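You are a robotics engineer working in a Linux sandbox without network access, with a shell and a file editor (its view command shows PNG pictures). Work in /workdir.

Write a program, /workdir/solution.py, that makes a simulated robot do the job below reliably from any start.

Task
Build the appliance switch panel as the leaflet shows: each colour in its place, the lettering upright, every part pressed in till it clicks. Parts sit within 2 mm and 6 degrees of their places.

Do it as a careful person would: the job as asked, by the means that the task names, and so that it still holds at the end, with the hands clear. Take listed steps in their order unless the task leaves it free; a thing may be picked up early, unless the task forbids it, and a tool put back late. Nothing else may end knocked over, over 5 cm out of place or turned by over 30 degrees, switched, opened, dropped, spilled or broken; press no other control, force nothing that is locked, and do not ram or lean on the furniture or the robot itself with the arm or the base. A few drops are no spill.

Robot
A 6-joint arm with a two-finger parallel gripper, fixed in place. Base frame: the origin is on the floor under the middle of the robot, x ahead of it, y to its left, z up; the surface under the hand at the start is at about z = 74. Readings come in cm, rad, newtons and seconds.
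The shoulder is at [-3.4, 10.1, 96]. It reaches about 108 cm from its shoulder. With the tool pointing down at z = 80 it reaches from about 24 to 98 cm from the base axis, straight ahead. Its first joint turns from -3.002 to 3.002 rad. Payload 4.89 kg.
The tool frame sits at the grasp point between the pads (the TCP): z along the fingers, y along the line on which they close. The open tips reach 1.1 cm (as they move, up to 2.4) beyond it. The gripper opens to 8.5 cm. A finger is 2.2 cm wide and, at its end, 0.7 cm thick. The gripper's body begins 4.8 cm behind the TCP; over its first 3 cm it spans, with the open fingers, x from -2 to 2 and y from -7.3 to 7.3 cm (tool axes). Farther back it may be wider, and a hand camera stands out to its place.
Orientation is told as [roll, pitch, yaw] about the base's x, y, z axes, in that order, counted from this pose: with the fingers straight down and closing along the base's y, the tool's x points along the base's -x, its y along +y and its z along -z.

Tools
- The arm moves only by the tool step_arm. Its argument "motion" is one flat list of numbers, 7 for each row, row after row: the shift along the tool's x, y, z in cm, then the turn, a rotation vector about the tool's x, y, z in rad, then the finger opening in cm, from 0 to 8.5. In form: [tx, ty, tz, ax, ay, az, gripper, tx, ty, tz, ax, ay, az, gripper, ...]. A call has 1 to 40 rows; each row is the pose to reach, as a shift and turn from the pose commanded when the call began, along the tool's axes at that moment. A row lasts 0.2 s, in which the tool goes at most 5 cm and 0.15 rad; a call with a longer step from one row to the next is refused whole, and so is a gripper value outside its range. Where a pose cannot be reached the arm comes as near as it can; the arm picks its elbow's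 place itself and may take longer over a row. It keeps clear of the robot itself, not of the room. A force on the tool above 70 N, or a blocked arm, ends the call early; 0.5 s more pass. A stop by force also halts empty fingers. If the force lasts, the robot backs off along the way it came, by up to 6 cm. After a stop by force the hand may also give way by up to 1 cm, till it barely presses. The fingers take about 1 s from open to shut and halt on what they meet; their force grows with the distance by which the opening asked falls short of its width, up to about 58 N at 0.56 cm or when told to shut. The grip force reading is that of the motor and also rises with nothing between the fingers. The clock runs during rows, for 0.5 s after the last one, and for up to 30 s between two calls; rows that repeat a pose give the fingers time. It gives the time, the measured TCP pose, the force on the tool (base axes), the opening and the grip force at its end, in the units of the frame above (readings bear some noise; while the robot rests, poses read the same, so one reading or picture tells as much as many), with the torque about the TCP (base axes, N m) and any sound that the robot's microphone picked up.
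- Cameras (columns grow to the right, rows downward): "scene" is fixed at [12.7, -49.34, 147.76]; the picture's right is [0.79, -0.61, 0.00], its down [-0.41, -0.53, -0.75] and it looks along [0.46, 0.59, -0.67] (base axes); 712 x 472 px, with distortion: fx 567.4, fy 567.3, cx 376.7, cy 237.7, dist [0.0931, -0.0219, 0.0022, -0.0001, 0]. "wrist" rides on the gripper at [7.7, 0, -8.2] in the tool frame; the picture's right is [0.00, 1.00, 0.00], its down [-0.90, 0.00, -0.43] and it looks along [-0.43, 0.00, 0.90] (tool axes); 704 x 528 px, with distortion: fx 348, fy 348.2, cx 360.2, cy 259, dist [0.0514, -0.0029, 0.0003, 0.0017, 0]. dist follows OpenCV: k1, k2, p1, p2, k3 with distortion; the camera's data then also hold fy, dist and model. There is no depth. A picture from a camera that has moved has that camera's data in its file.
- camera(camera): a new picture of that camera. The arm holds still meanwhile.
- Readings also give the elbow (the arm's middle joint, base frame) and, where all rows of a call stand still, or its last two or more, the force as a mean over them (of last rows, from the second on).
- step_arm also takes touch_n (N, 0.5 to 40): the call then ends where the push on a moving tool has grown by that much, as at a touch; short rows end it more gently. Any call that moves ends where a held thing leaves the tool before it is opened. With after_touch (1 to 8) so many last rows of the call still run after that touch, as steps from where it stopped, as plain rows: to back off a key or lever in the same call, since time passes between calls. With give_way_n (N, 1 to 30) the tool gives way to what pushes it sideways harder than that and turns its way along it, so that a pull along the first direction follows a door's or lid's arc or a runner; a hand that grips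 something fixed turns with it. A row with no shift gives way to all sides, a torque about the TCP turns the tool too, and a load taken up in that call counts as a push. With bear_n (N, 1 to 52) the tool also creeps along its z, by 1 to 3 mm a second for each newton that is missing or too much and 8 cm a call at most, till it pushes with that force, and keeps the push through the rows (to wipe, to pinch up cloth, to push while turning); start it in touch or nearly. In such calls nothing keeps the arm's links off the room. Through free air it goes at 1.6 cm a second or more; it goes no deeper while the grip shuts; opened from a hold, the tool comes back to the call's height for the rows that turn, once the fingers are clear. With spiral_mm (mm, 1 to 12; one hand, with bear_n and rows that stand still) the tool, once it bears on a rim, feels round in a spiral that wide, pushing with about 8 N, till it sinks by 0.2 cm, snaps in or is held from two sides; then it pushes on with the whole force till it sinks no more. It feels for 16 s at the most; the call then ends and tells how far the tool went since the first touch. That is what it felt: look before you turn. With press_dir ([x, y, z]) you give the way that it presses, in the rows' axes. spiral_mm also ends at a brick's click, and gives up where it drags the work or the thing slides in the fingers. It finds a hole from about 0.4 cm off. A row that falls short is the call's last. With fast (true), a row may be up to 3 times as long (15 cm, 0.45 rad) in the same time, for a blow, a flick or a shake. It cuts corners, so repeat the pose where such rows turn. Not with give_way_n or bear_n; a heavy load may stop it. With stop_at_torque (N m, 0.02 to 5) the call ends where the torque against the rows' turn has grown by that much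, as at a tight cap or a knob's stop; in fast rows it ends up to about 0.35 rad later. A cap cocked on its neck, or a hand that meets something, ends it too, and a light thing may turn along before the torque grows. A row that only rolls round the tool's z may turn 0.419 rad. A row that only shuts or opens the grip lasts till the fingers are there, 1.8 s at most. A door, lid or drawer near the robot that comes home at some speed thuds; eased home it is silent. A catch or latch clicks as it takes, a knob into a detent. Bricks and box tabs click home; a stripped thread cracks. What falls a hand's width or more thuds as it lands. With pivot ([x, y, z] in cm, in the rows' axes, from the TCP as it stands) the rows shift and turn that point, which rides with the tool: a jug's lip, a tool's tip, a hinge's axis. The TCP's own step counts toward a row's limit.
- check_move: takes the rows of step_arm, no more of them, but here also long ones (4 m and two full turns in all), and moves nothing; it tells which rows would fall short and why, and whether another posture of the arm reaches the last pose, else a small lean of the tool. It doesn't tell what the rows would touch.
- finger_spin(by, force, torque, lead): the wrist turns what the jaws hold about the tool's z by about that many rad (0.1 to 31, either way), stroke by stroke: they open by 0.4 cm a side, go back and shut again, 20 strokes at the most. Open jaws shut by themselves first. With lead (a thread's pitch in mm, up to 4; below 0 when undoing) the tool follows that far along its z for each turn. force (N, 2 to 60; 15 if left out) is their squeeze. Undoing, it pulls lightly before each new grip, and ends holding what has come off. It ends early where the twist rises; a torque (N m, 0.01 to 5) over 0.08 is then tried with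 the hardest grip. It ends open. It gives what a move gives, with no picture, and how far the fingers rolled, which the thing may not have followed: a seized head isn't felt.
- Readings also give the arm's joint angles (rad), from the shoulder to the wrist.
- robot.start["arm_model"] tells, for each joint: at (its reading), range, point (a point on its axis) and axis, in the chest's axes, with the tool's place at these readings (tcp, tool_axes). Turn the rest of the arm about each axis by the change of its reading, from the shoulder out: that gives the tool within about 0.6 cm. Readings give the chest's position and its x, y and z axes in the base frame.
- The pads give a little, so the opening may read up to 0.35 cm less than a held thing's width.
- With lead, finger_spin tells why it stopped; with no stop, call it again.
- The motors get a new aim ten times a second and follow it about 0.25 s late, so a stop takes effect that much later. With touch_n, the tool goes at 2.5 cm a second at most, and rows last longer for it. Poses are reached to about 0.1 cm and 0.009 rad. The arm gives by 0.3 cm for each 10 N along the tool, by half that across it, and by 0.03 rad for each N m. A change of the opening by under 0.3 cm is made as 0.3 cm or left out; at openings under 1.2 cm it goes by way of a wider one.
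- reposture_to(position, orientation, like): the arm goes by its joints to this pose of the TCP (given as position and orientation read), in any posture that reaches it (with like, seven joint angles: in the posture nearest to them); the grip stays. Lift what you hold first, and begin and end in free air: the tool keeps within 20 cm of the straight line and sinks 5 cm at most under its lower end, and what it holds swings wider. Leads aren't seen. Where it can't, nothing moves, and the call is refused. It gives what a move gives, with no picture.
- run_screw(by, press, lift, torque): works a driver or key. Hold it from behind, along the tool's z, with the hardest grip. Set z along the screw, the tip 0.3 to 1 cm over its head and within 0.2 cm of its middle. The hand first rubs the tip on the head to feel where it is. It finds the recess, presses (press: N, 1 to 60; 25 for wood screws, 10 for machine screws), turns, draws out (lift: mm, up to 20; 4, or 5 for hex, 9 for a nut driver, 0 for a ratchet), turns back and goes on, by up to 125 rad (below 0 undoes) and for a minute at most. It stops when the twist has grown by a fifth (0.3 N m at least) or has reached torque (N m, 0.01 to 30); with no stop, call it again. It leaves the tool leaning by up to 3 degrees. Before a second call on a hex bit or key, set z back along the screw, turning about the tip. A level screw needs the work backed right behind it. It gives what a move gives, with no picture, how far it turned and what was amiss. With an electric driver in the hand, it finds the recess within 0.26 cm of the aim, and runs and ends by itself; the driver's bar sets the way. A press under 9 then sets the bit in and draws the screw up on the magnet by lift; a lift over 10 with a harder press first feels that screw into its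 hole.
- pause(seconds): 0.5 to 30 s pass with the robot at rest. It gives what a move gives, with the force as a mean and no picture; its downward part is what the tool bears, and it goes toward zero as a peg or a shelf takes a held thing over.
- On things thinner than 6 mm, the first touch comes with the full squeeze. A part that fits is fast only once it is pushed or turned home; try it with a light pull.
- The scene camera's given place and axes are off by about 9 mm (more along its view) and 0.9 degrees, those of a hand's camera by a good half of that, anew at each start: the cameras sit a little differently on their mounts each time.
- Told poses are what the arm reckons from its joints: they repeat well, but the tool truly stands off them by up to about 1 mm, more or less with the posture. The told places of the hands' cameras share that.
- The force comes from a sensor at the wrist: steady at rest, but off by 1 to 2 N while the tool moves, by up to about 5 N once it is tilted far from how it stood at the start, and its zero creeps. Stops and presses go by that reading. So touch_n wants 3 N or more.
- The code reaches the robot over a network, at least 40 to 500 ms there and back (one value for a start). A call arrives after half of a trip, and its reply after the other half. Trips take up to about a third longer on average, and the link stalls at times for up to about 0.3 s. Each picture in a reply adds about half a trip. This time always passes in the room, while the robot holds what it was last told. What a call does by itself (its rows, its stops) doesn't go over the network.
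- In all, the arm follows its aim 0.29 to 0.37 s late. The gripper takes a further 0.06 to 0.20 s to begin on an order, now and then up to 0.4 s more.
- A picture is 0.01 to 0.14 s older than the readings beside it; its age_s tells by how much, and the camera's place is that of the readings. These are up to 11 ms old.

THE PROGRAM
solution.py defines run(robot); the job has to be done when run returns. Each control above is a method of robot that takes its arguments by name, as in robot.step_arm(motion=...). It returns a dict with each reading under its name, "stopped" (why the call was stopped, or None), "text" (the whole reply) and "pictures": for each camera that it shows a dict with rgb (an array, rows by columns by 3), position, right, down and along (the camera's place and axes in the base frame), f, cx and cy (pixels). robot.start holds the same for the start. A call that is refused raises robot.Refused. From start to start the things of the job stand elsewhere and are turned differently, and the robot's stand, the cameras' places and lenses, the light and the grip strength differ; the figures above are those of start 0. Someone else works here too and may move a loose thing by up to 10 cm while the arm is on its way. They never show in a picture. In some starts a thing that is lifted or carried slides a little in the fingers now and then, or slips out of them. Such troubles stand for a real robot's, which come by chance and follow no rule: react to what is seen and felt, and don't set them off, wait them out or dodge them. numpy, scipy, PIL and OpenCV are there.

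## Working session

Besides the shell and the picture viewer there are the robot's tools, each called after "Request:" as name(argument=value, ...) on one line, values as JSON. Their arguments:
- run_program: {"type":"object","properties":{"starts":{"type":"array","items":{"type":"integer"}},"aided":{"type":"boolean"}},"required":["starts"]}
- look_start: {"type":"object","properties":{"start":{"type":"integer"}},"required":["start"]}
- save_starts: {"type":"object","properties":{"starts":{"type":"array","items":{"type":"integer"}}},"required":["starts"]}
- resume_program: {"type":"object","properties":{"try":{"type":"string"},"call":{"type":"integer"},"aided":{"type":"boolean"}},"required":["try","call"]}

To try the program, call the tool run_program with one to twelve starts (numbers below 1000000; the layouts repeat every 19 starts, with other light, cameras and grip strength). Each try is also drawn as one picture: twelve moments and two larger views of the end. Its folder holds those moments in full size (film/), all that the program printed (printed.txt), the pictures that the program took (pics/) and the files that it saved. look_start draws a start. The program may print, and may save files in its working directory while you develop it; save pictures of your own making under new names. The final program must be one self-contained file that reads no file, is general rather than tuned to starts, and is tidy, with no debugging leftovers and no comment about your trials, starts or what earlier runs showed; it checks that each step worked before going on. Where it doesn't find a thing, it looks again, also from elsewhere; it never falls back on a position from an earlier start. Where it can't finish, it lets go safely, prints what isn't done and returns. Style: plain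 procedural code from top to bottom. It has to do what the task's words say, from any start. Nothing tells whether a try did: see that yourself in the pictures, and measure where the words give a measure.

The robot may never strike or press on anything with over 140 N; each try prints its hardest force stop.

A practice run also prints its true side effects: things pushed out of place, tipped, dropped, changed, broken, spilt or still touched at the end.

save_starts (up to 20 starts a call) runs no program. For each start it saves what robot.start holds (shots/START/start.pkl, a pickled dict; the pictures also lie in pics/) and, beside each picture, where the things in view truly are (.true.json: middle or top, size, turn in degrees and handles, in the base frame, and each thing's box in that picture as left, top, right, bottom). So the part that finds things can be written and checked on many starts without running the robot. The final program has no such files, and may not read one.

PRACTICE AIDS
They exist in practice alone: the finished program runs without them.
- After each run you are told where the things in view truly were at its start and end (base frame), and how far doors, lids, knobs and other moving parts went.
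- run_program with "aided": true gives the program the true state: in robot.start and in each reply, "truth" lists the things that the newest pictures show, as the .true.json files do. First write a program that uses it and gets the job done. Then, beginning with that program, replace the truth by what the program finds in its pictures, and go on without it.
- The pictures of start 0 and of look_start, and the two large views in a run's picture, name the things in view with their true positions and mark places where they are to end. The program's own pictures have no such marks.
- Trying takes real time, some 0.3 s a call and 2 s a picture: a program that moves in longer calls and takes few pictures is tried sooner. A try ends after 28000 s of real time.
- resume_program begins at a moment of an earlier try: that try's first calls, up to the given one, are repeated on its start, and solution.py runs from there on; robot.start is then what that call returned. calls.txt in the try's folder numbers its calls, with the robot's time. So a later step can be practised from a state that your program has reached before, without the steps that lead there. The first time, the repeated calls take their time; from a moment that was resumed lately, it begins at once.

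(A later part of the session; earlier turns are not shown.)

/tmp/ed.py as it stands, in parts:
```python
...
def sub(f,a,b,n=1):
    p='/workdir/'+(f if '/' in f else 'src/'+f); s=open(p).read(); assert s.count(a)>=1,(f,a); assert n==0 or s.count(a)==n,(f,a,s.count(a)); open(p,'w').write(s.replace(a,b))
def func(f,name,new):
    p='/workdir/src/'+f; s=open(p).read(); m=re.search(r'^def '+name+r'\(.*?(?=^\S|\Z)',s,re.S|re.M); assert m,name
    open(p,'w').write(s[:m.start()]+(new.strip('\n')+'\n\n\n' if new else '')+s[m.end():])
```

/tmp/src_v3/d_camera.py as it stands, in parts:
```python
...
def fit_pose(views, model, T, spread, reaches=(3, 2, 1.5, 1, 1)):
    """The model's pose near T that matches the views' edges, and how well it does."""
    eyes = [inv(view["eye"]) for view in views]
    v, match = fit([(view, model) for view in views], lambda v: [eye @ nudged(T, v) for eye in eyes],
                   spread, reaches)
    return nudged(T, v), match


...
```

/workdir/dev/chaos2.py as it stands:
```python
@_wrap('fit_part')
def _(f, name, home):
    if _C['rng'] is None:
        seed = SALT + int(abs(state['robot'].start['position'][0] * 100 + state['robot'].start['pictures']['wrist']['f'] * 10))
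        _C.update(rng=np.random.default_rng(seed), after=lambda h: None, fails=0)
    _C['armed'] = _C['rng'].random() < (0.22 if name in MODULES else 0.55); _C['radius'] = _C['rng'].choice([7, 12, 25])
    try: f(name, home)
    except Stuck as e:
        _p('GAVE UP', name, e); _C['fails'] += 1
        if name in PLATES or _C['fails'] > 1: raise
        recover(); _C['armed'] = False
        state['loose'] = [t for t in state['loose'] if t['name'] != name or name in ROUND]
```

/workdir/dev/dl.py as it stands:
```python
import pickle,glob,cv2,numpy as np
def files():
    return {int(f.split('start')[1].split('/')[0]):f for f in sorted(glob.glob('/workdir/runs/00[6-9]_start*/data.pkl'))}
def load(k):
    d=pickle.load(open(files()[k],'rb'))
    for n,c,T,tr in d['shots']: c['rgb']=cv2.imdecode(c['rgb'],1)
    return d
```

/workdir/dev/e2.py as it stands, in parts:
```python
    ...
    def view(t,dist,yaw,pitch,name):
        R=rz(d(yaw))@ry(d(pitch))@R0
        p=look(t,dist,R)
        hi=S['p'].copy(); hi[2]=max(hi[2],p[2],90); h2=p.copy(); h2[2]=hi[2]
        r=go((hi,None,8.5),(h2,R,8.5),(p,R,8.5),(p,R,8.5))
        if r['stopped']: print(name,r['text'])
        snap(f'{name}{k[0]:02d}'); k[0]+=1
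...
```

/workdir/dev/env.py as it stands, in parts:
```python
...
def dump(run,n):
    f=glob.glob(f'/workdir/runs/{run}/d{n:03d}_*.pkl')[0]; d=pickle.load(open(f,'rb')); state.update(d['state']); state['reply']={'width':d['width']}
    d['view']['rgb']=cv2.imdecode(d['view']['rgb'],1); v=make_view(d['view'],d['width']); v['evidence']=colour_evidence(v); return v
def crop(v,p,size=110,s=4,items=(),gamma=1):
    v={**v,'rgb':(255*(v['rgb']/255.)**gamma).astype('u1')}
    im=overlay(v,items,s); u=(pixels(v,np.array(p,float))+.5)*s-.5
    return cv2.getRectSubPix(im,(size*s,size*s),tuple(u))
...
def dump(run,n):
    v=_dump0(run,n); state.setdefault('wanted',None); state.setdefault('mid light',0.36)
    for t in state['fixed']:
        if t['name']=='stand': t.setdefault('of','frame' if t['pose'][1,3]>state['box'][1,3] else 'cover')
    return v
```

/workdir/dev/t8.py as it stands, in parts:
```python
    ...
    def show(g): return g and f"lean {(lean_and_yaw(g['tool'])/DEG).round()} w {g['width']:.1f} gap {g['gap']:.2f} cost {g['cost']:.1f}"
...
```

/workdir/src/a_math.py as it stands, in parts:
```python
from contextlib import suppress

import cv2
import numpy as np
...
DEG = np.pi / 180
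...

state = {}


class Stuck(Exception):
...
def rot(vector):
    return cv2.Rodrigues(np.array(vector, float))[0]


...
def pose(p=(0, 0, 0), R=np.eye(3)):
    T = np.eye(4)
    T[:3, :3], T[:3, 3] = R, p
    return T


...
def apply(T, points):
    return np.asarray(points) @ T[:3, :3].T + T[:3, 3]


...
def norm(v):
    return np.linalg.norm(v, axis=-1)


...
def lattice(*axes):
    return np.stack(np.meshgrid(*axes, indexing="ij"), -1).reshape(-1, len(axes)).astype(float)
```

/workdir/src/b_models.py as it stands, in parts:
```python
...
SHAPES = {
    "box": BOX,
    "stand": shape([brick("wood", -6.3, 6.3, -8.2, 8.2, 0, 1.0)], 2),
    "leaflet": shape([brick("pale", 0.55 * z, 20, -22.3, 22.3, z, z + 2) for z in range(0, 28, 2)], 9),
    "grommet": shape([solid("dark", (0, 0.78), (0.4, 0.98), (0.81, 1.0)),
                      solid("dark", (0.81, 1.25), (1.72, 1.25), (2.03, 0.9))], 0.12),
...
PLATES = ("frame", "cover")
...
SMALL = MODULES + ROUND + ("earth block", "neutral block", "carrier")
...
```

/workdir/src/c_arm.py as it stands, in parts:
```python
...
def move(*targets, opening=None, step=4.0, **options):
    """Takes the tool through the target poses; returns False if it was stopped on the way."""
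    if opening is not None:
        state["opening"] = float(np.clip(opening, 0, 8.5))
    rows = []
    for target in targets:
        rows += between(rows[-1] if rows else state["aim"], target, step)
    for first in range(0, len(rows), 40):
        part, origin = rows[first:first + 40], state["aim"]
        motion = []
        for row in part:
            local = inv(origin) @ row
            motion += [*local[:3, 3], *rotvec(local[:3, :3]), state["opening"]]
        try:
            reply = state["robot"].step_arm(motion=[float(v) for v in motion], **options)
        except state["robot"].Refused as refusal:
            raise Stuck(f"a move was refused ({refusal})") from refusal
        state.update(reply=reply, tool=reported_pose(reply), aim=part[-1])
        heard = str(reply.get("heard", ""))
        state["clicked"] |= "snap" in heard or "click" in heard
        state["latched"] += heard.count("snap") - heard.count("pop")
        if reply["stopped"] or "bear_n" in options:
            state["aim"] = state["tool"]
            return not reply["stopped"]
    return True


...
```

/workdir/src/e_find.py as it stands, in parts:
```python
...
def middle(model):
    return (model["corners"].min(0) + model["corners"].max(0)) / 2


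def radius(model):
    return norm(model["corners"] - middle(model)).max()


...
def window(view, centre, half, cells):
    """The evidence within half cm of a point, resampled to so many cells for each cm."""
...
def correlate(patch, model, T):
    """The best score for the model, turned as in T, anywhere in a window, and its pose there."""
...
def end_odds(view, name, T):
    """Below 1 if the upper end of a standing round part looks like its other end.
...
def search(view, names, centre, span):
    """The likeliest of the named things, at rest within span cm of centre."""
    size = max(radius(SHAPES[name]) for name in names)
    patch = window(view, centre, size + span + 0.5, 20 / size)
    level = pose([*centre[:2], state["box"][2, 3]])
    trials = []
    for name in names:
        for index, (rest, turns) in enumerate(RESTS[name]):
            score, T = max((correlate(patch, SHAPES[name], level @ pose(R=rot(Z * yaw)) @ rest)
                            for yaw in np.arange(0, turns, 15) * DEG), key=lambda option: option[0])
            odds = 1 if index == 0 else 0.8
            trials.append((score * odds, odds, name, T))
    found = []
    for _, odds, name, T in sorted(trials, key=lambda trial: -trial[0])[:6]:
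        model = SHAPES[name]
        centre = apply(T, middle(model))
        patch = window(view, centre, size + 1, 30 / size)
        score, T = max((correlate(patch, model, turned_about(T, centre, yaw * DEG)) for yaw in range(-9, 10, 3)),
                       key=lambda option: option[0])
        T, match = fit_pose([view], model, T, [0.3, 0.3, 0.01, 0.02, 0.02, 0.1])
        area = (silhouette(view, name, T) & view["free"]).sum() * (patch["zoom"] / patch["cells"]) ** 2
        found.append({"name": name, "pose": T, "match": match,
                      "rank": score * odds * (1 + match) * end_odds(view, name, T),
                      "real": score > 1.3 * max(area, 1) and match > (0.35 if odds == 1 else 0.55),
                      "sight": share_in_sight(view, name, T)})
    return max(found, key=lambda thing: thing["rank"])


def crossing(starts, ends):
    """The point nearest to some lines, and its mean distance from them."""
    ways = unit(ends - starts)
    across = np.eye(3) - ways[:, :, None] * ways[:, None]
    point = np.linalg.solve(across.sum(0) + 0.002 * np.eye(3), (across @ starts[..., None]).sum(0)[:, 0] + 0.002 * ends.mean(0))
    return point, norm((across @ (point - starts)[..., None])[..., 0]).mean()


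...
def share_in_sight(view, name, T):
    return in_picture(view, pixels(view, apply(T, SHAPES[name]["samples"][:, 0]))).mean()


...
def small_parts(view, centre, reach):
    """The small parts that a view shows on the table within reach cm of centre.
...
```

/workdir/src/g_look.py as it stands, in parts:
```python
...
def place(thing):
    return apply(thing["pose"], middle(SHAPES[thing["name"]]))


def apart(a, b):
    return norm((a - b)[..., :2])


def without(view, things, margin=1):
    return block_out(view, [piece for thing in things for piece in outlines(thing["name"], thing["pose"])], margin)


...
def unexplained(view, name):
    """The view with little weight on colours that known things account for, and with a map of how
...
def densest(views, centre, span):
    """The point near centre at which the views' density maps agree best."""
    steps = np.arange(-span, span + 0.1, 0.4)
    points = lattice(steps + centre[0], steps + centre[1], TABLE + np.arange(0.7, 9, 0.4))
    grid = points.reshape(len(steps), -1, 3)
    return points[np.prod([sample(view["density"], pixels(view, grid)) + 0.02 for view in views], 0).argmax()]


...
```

View /tmp/g.png

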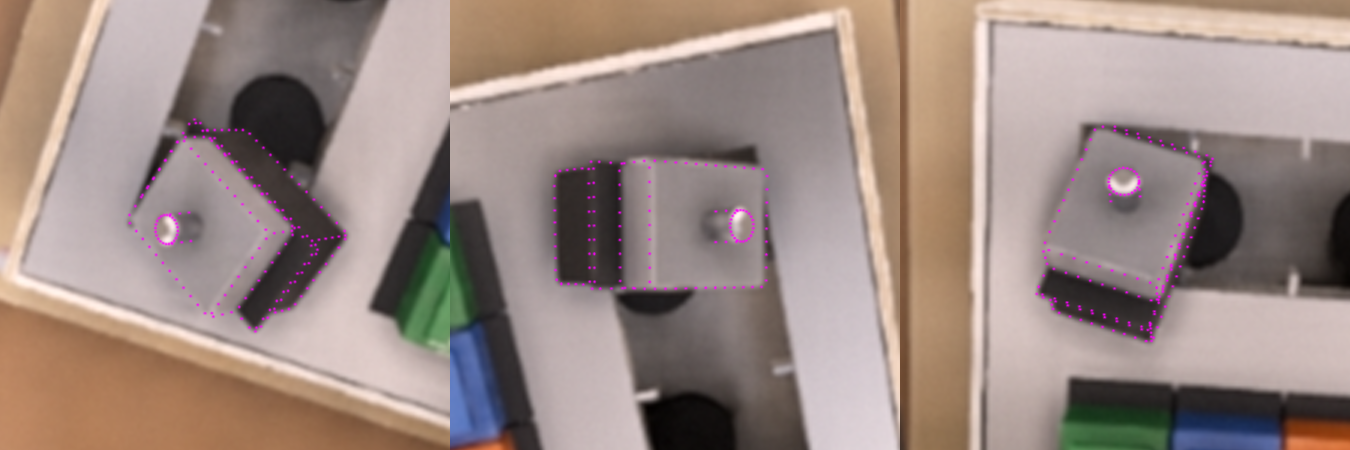

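```bash
cd /workdir; cat > dev/t14.py <<'E'
exec(open('/workdir/dev/env.py').read())
import re,os
if len(sys.argv)>1: exec(open(sys.argv[1]).read())
tot=[]
for f in sorted(glob.glob('runs/02*_start*/log.txt')):
    run=f.split('/')[1]; seen=[]
    for m in re.finditer(r'p(\d+)\]   FREE ([a-z ]+) at \[(.*?)\] tilt (\d+) match (\S+) \(.err., array\(\[(.*?)\]\), (\d+)',open(f).read()):
        n,name=int(m[1]),m[2]
        if name in PLATES: continue
        rel=np.array(list(map(float,m[3].split())))-np.array(eval(m[6]))
        vs=[unexplained(dump(run,k),name) for k in (n-2,n-1,n)]; B=state['box'][:3,3]
        spot=crossing(np.array([v['eye'][:3,3] for v in vs]),np.array([v['eye'][:3,3]+20*v['eye'][:3,2] for v in vs]))[0]
        if apart(spot,B+rel)>4.5 or sum(norm(rel-s)<.5 for s in seen)>=2 or (name=='grommet' and int(m[7])==0 and abs(rel[2]-1.7)<.1): continue
        seen.append(rel); t=time.time()
        p=search_freely(vs,name,densest(vs,spot,3),1.5+.6*radius(SHAPES[name])); tl=np.arccos(np.clip(p['pose'][2,2],-1,1))/DEG; e=norm(place(p)-B-rel)
        ok=e<.35 and abs(tl-int(m[7]))<15; tot.append(ok)
        print(run,n,name,'err %.2f tilt %.0f/%s match %.2f'%(e,tl,m[7],p['match']),'' if ok else '<<<<','%.0fs'%(time.time()-t),flush=True)
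print(sum(tot),len(tot))
E
cat > /tmp/alt.py <<'E'
def search_freely(views, name, centre, span):
    """The named thing, turned any way, within span cm of a point that several views show."""
    model, size, random = SHAPES[name], radius(SHAPES[name]), np.random.default_rng(0)
    patches = [window(view, centre, size + span + 0.5, (30 if name in PLATES else 16) / size) for view in views]
    eyes = np.array([view["eye"][:3, 3] for view in views])

    def trial(point, R):
        scores, poses = zip(*(correlate(patch, model, pose(point - R @ middle(model), R)) for patch in patches))
        ends, options = np.array([apply(T, middle(model)) for T in poses]), []
        for used in [np.arange(len(views)) != left_out for left_out in range(-1, len(views))]:
            point, miss = crossing(eyes[used], ends[used])
            options.append((np.dot(scores, used) / (1 + (miss / 0.4) ** 2), point, R))
        return max(options, key=lambda option: option[0])

    turns = Rotation.from_quat(random.normal(size=(20000, 4))).as_matrix()
    turns = turns[turns[:, 2, 2] > (0.75 if name in PLATES else -1)][:1200]
    found = []
    for best in sorted((trial(centre, R) for R in turns), key=lambda option: -option[0])[:60]:
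        if len(found) > 14 and max(thing["match"] for thing in found) > 0.75:
            break
        for spread in np.linspace(8, 2, 30) * DEG:
            best = max(best, trial(best[1], rot(random.normal(0, spread, 3)) @ best[2]), key=lambda option: option[0])
        score, point, R = best
        T, match = fit_pose(views, model, pose(point - R @ middle(model), R), [0.4, 0.4, 0.6, 0.15, 0.15, 0.15],
                            (5, 4, 3, 3, 2, 1.5, 1, 1))
        odds = np.mean([end_odds(view, name, T) for view in views])
        found.append({"name": name, "pose": T, "match": match, "rank": match * odds * max(score, 0) ** 0.3,
                      "sight": max(share_in_sight(view, name, T) for view in views)})
    return max(found, key=lambda thing: thing["rank"])
E
(python dev/t14.py > /tmp/o1.txt &  python dev/t14.py /tmp/alt.py > /tmp/o2.txt; wait); paste /tmp/o1.txt <(cut -d' ' -f4- /tmp/o2.txt)
```

```text
020_start1 78 fridge err 0.15 tilt 1/0 match 0.86  2s	err 0.15 tilt 1/0 match 0.86  2s
020_start1 133 carrier err 0.08 tilt 88/90 match 0.89  2s	err 0.08 tilt 88/90 match 0.89  2s
020_start10 22 grommet err 0.29 tilt 41/62 match 0.47 <<<< 2s	err 0.08 tilt 62/62 match 0.81  2s
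020_start10 31 grommet err 0.24 tilt 37/62 match 0.43 <<<< 2s	err 0.11 tilt 107/62 match 0.54 <<<< 4s
020_start11 25 grommet err 0.37 tilt 31/62 match 0.63 <<<< 2s	err 0.38 tilt 33/62 match 0.64 <<<< 4s
020_start11 30 grommet err 0.36 tilt 34/62 match 0.60 <<<< 2s	err 0.32 tilt 33/62 match 0.67 <<<< 4s
020_start11 43 grommet err 0.13 tilt 35/35 match 0.84  2s	err 0.13 tilt 35/35 match 0.84  2s
020_start11 115 microwave err 0.05 tilt 6/6 match 0.80  2s	err 0.05 tilt 6/6 match 0.80  2s
020_start12 22 grommet err 0.61 tilt 5/180 match 0.73 <<<< 2s	err 0.57 tilt 11/180 match 0.76 <<<< 3s
020_start2 28 grommet err 0.12 tilt 152/152 match 0.75  2s	err 0.12 tilt 152/152 match 0.75  4s
020_start2 52 neutral block err 0.19 tilt 108/62 match 0.73 <<<< 2s	block err 0.14 tilt 68/62 match 0.79  4s
020_start2 57 neutral block err 0.19 tilt 107/62 match 0.76 <<<< 2s	block err 0.19 tilt 107/62 match 0.76 <<<< 3s
020_start3 24 grommet err 0.10 tilt 1/0 match 0.86  2s	err 0.10 tilt 1/0 match 0.86  2s
020_start3 65 dishwasher err 0.08 tilt 88/87 match 0.73  2s	err 0.08 tilt 88/87 match 0.73  5s
020_start3 105 knob err 0.13 tilt 1/0 match 0.91  1s	err 0.13 tilt 1/0 match 0.91  2s
020_start3 135 carrier err 0.14 tilt 43/41 match 0.70  2s	err 0.15 tilt 43/41 match 0.73  4s
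020_start4 35 earth block err 0.35 tilt 161/0 match 0.69 <<<< 3s	block err 0.19 tilt 4/0 match 0.93  4s
020_start4 57 hob err 0.07 tilt 60/60 match 0.78  2s	err 0.07 tilt 60/60 match 0.78  2s
020_start5 29 grommet err 0.06 tilt 1/0 match 0.78  2s	err 0.06 tilt 1/0 match 0.78  2s
020_start5 38 earth block err 0.19 tilt 0/0 match 0.90  3s	block err 0.19 tilt 0/0 match 0.90  3s
020_start5 43 earth block err 0.12 tilt 1/0 match 0.92  3s	block err 0.12 tilt 1/0 match 0.92  3s
020_start6 68 fan err 1.58 tilt 105/41 match 0.35 <<<< 2s	err 2.20 tilt 134/41 match 0.40 <<<< 6s
020_start6 71 fan err 0.35 tilt 66/41 match 0.35 <<<< 2s	err 0.50 tilt 50/41 match 0.40 <<<< 6s
020_start7 25 grommet err 0.13 tilt 133/133 match 0.75  2s	err 0.12 tilt 134/133 match 0.75  3s
020_start8 100 dishwasher err 0.04 tilt 89/87 match 0.74  2s	err 0.04 tilt 89/87 match 0.74  6s
020_start8 156 carrier err 0.68 tilt 6/180 match 0.74 <<<< 2s	err 0.78 tilt 3/180 match 0.76 <<<< 2s
020_start8 163 carrier err 0.24 tilt 7/180 match 0.69 <<<< 2s	err 0.27 tilt 15/180 match 0.73 <<<< 4s
020_start8 171 carrier err 0.16 tilt 171/180 match 0.72  2s	err 0.13 tilt 172/180 match 0.72  4s
020_start9 32 grommet err 0.61 tilt 23/164 match 0.77 <<<< 2s	err 0.61 tilt 23/164 match 0.77 <<<< 2s
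020_start9 50 earth block err 0.02 tilt 179/180 match 0.88  3s	block err 0.02 tilt 179/180 match 0.88  3s
020_start9 55 earth block err 0.13 tilt 90/90 match 0.95  3s	block err 0.13 tilt 90/90 match 0.95  3s
18 31	
```

```bash
cd /workdir; cat > /tmp/alt.py <<'E'
def search_freely(views, name, centre, span):
    """The named thing, turned any way, within span cm of a point that several views show."""
    model, size, random = SHAPES[name], radius(SHAPES[name]), np.random.default_rng(0)
    patches = [window(view, centre, size + span + 0.5, (30 if name in PLATES else 16) / size) for view in views]
    eyes = np.array([view["eye"][:3, 3] for view in views])

    def by_colour(point, R):
        scores, poses = zip(*(correlate(patch, model, pose(point - R @ middle(model), R)) for patch in patches))
        ends, options = np.array([apply(T, middle(model)) for T in poses]), []
        for used in [np.arange(len(views)) != left_out for left_out in range(-1, len(views))]:
            point, miss = crossing(eyes[used], ends[used])
            options.append((np.dot(scores, used) / (1 + (miss / 0.4) ** 2), point, R))
        return max(options, key=first)

    def by_edges(score, point, R):
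        T, match = fit_pose(views, model, pose(point - R @ middle(model), R), [0.4, 0.4, 0.6, 0.15, 0.15, 0.15],
                            (5, 4, 3, 3, 2, 1.5, 1, 1))
        return match * np.mean([end_odds(view, name, T) for view in views]) * max(score, 0) ** 0.3, score, match, T

    turns = Rotation.from_quat(random.normal(size=(20000, 4))).as_matrix()
    turns = turns[turns[:, 2, 2] > (0.75 if name in PLATES else -1)][:1200]
    found = []
    for best in sorted((by_colour(centre, R) for R in turns), key=first, reverse=True)[:NTOP]:
        if RAW: found.append(by_edges(*best))
        for spread in np.linspace(8, 2, 30) * DEG:
            best = max(best, by_colour(best[1], rot(random.normal(0, spread, 3)) @ best[2]), key=first)
        found.append(by_edges(*best))
        if len(found) > 24 and max(found, key=first)[2] > 0.8:
            break
    _, score, _, T = max(found, key=first)
    for axis, along in lattice([0, 1], [-0.5, 0, 0.5]) if name in SMALL else ():
        found.append(by_edges(score, apply(T, middle(model) + along * Z), T[:3, :3] @ rot(np.eye(3)[int(axis)] * np.pi)))
    _, _, match, T = max(found, key=first)
    return {"name": name, "pose": T, "match": match, "sight": max(share_in_sight(view, name, T) for view in views)}
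first=lambda o:o[0]
E
(cat /tmp/alt.py; echo "RAW=0;NTOP=60") > /tmp/alt1.py; (cat /tmp/alt.py; echo "RAW=1;NTOP=100") > /tmp/alt2.py
(python dev/t14.py /tmp/alt1.py > /tmp/o1.txt &  python dev/t14.py /tmp/alt2.py > /tmp/o2.txt; wait); paste /tmp/o1.txt <(cut -d' ' -f4- /tmp/o2.txt) | grep -E "<<|^[0-9]+ "
```

```text
020_start10 31 grommet err 0.11 tilt 107/62 match 0.54 <<<< 5s	err 0.08 tilt 105/62 match 0.56 <<<< 9s
020_start11 25 grommet err 0.38 tilt 33/62 match 0.64 <<<< 5s	err 0.17 tilt 62/62 match 0.85  9s
020_start11 30 grommet err 0.32 tilt 33/62 match 0.67 <<<< 5s	err 0.27 tilt 40/62 match 0.61 <<<< 9s
020_start6 68 fan err 2.20 tilt 134/41 match 0.40 <<<< 6s	err 0.10 tilt 40/41 match 0.69  11s
020_start6 71 fan err 0.50 tilt 50/41 match 0.40 <<<< 6s	err 1.01 tilt 75/41 match 0.48 <<<< 11s
020_start8 156 carrier err 0.77 tilt 3/180 match 0.76 <<<< 4s	err 0.77 tilt 3/180 match 0.76 <<<< 9s
020_start8 163 carrier err 0.27 tilt 15/180 match 0.73 <<<< 4s	err 0.27 tilt 15/180 match 0.73 <<<< 9s
24 31	
```

```bash
cd /workdir; cat > /tmp/e5.py <<'E'
exec(open('/tmp/ed.py').read())
func('e_find.py','search_freely','''
def search_freely(views, name, centre, span):
    """The named thing, turned any way, within span cm of a point that several views show."""
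    model, size, random = SHAPES[name], radius(SHAPES[name]), np.random.default_rng(0)
    patches = [window(view, centre, size + span + 0.5, (30 if name in PLATES else 16) / size) for view in views]
    eyes = np.array([view["eye"][:3, 3] for view in views])

    def by_colour(point, R):
        scores, poses = zip(*(correlate(patch, model, pose(point - R @ middle(model), R)) for patch in patches))
        ends, options = np.array([apply(T, middle(model)) for T in poses]), []
        for left_out in range(-1, len(views)):
            used = np.arange(len(views)) != left_out
            point, miss = crossing(eyes[used], ends[used])
            options.append((np.dot(scores, used) / (1 + (miss / 0.4) ** 2), point, R))
        return max(options, key=first)

    def by_edges(score, point, R):
        T, match = fit_pose(views, model, pose(point - R @ middle(model), R), [0.4, 0.4, 0.6, 0.15, 0.15, 0.15],
                            (5, 4, 3, 3, 2, 1.5, 1, 1))
        return match * np.mean([end_odds(view, name, T) for view in views]) * max(score, 0) ** 0.3, score, match, T

    turns = Rotation.from_quat(random.normal(size=(20000, 4))).as_matrix()
    turns = turns[turns[:, 2, 2] > (0.75 if name in PLATES else -1)][:1200]
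    found = []
    for best in sorted((by_colour(centre, R) for R in turns), key=first, reverse=True)[:100]:
        found.append(by_edges(*best))
        for spread in np.linspace(8, 2, 30) * DEG:
            best = max(best, by_colour(best[1], rot(random.normal(0, spread, 3)) @ best[2]), key=first)
        found.append(by_edges(*best))
        if len(found) > 24 and max(found, key=first)[2] > 0.8:
            break
    _, score, _, T = max(found, key=first)
    if name in SMALL:  # these look much the same upside down
        found += [by_edges(score, apply(T, middle(model) + along * Z), T[:3, :3] @ rot(axis * np.pi))
                  for axis in (X, Y) for along in (-0.8, -0.4, 0, 0.4, 0.8)]
    _, _, match, T = max(found, key=first)
    return {"name": name, "pose": T, "match": match, "sight": max(share_in_sight(view, name, T) for view in views)}
''')
sub('a_math.py','from contextlib import suppress\n','from contextlib import suppress\nfrom operator import itemgetter\n')
sub('a_math.py','state = {}\n','state = {}\nfirst = itemgetter(0)\n')
sub('c_arm.py','''    for first in range(0, len(rows), 40):
        part, origin = rows[first:first + 40], state["aim"]''','''    for index in range(0, len(rows), 40):
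        part, origin = rows[index:index + 40], state["aim"]''')
import glob
for f in glob.glob('/workdir/src/*.py'):
    s=open(f).read(); s=s.replace('key=lambda option: option[0]','key=first').replace('key=lambda option: -option[0]','key=first, reverse=True').replace('key=lambda trial: -trial[0]','key=first, reverse=True'); open(f,'w').write(s)
E
python /tmp/e5.py; python dev/t14.py | grep -E "<<|^[0-9]+ " & cat > /tmp/t.py <<'E'
exec(open('/workdir/dev/env.py').read())
for run,n,rel in (('019_start21',82,(-14.91,23.97,0)),('019_start21',87,(-14.9,23.85,0)),('019_start21',71,(5.91,19.27,0)),('019_start24',87,(17.08,5.55,0)),('019_start24',94,(18.95,4.52,0))):
    try: v=dump(run,n)
    except Exception as e: print(e); continue
    p=state['box'][:3,3]+rel
    print(run,n,[(q['name'],q['pose'][2,2].round(2),round(end_odds(v,q['name'],q['pose']),2)) for q in small_parts(without(v,state['fixed']),p,2.5)])
E
python /tmp/t.py; wait
```

```text
019_start21 82 [('knob', np.float64(-1.0), np.float32(1.0))]
019_start21 87 [('knob', np.float64(-1.0), np.float32(1.0))]
019_start21 71 [('knob', np.float64(1.0), np.float32(0.99))]
019_start24 87 [('knob', np.float64(1.0), np.float32(1.0))]
019_start24 94 [('knob', np.float64(-1.0), np.float32(1.0))]
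020_start10 31 grommet err 0.08 tilt 105/62 match 0.56 <<<< 10s
020_start11 30 grommet err 0.27 tilt 40/62 match 0.61 <<<< 9s
020_start6 71 fan err 1.01 tilt 75/41 match 0.48 <<<< 11s
020_start8 156 carrier err 0.77 tilt 3/180 match 0.76 <<<< 9s
020_start8 163 carrier err 0.27 tilt 15/180 match 0.73 <<<< 8s
26 31
```

```bash
cd /workdir; cat > /tmp/t.py <<'E'
exec(open('/workdir/dev/env.py').read())
ims=[]
for run,n,rel in (('019_start21',82,(-14.91,23.97,1)),('019_start24',87,(17.08,5.55,1)),('019_start24',94,(18.95,4.52,1))):
    v=dump(run,n); ims.append(crop(v,state['box'][:3,3]+rel,80,4,gamma=.6))
for n in (154,155,156):
    v=dump('020_start8',n); ims.append(crop(v,state['box'][:3,3]+(-3.1,-3.8,7.5),160,2))
cv2.imwrite('/tmp/g.png',np.hstack(ims))
E
python /tmp/t.py; grep -E "carrier" runs/020_start8/log.txt | cut -c1-140 | tail -20
```

```text
[268 p44] survey [('cover', 16, -23), ('frame', -1, 30), ('grommet', -18, -11), ('oven', -19, -41), ('fridge', -21, -17), ('microwave', -14,
[1709 p149] STEP carrier
[1714 p150]  locate carrier [-24.1   18.69   0.  ] tilt 0 match 0.86 sight 1.00 [] pics 1 
[1726 p151]  pick carrier [ -0.   0. -28.] w 2.40/2.38 open 3.8 False
[1732 p151]     SLID carrier [-3.25  4.5   2.32] tilt 180 call 2 at [-3.05 -3.84 12.41] w 0.0
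[1732 p151]  CHAOS carrier [-3.05 -3.84 12.41]
[1732 p151]  RECOVER held carrier 0.0 [-3.05 -3.84 12.41]
[1758 p156]   FREE carrier at [ 1.4 -7.1  6.6] tilt 4 match 0.76 ('err', array([-0.05, -0.04, -0.81]), 180)
[1758 p156]  locate carrier [ 1.34 -7.11  5.7 ] tilt 4 match 0.76 sight 1.00 [] pics 5 WRONG [-0.  -0.  -0.8] 180
[1770 p157]  pick carrier [-2.  3. 19.] w 2.40/2.38 open 3.8 False
[1839 p163]   FREE carrier at [-3.1 -3.8  7.4] tilt 7 match 0.69 ('err', array([-0.16,  0.01, -0.21]), 180)
[1839 p163]  locate carrier [-3.23 -3.79  6.51] tilt 7 match 0.69 sight 1.00 [] pics 5 WRONG [-0.2  0.  -0.2] 180
[1854 p164]  pick carrier [  2.   7. -91.] w 2.19/2.38 open 3.8 False
[1934 p171]   FREE carrier at [-2.2 -3.8  7.7] tilt 172 match 0.70 ('err', array([ 0.01, -0.01,  0.06]), 180)
[1934 p171]  locate carrier [-2.02 -3.89  8.64] tilt 172 match 0.70 sight 1.00 [] pics 5 
[1950 p171]  pick carrier [   1.   43. -178.] w 1.59/1.60 open 3.0 True
[1968 p172]  locate carrier [ -0.88 -30.26   0.99] tilt 80 match 0.94 sight 1.00 [] pics 1 
[1979 p172]  pick carrier [-10.  31.  18.] w 1.59/1.60 open 3.0 True
[1994 p173]  locate carrier [ -0.27 -30.03   0.  ] tilt 0 match 0.94 sight 1.00 [] pics 1 
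[2006 p174]  pick carrier [  0.  -0. -71.] w 2.40/2.38 open 3.8 False
```

View /tmp/g.png

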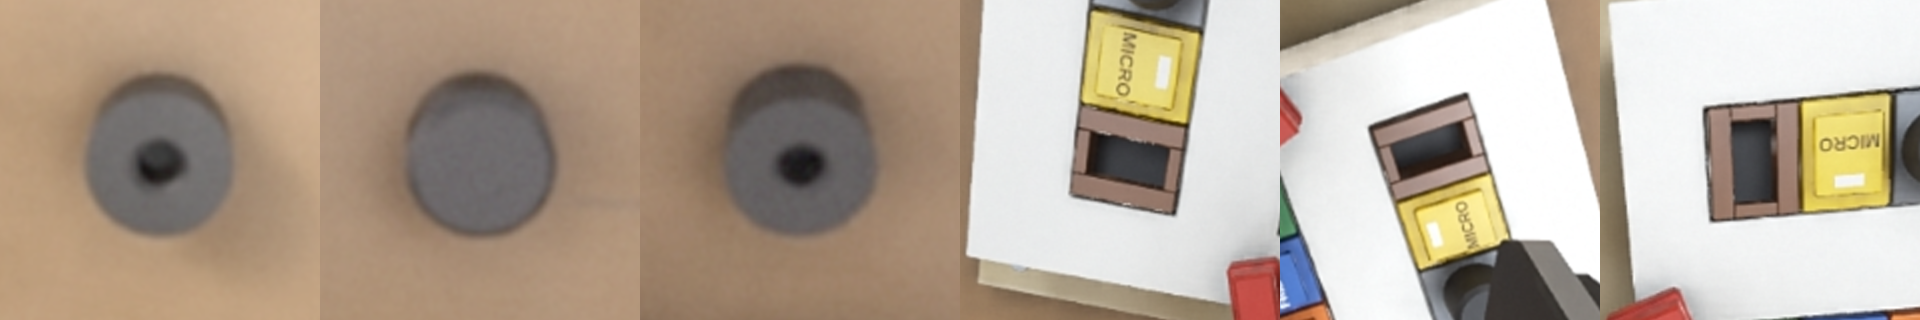

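```bash
cd /workdir; (cat src/[a-z]_*.py dev/hook.py dev/chaos.py; echo "SALT = 7"; cat dev/chaos2.py) > solution.py; python -m py_compile solution.py; python -m pyflakes <(cat src/[a-z]_*.py) 2>&1 | head; rm -f runs/019_*/d*.pkl.bak; df -h /workdir | tail -1
```

```text
python3.13: No module named pyflakes
/dev/vda        252G  6.4G   75G   8% /
```

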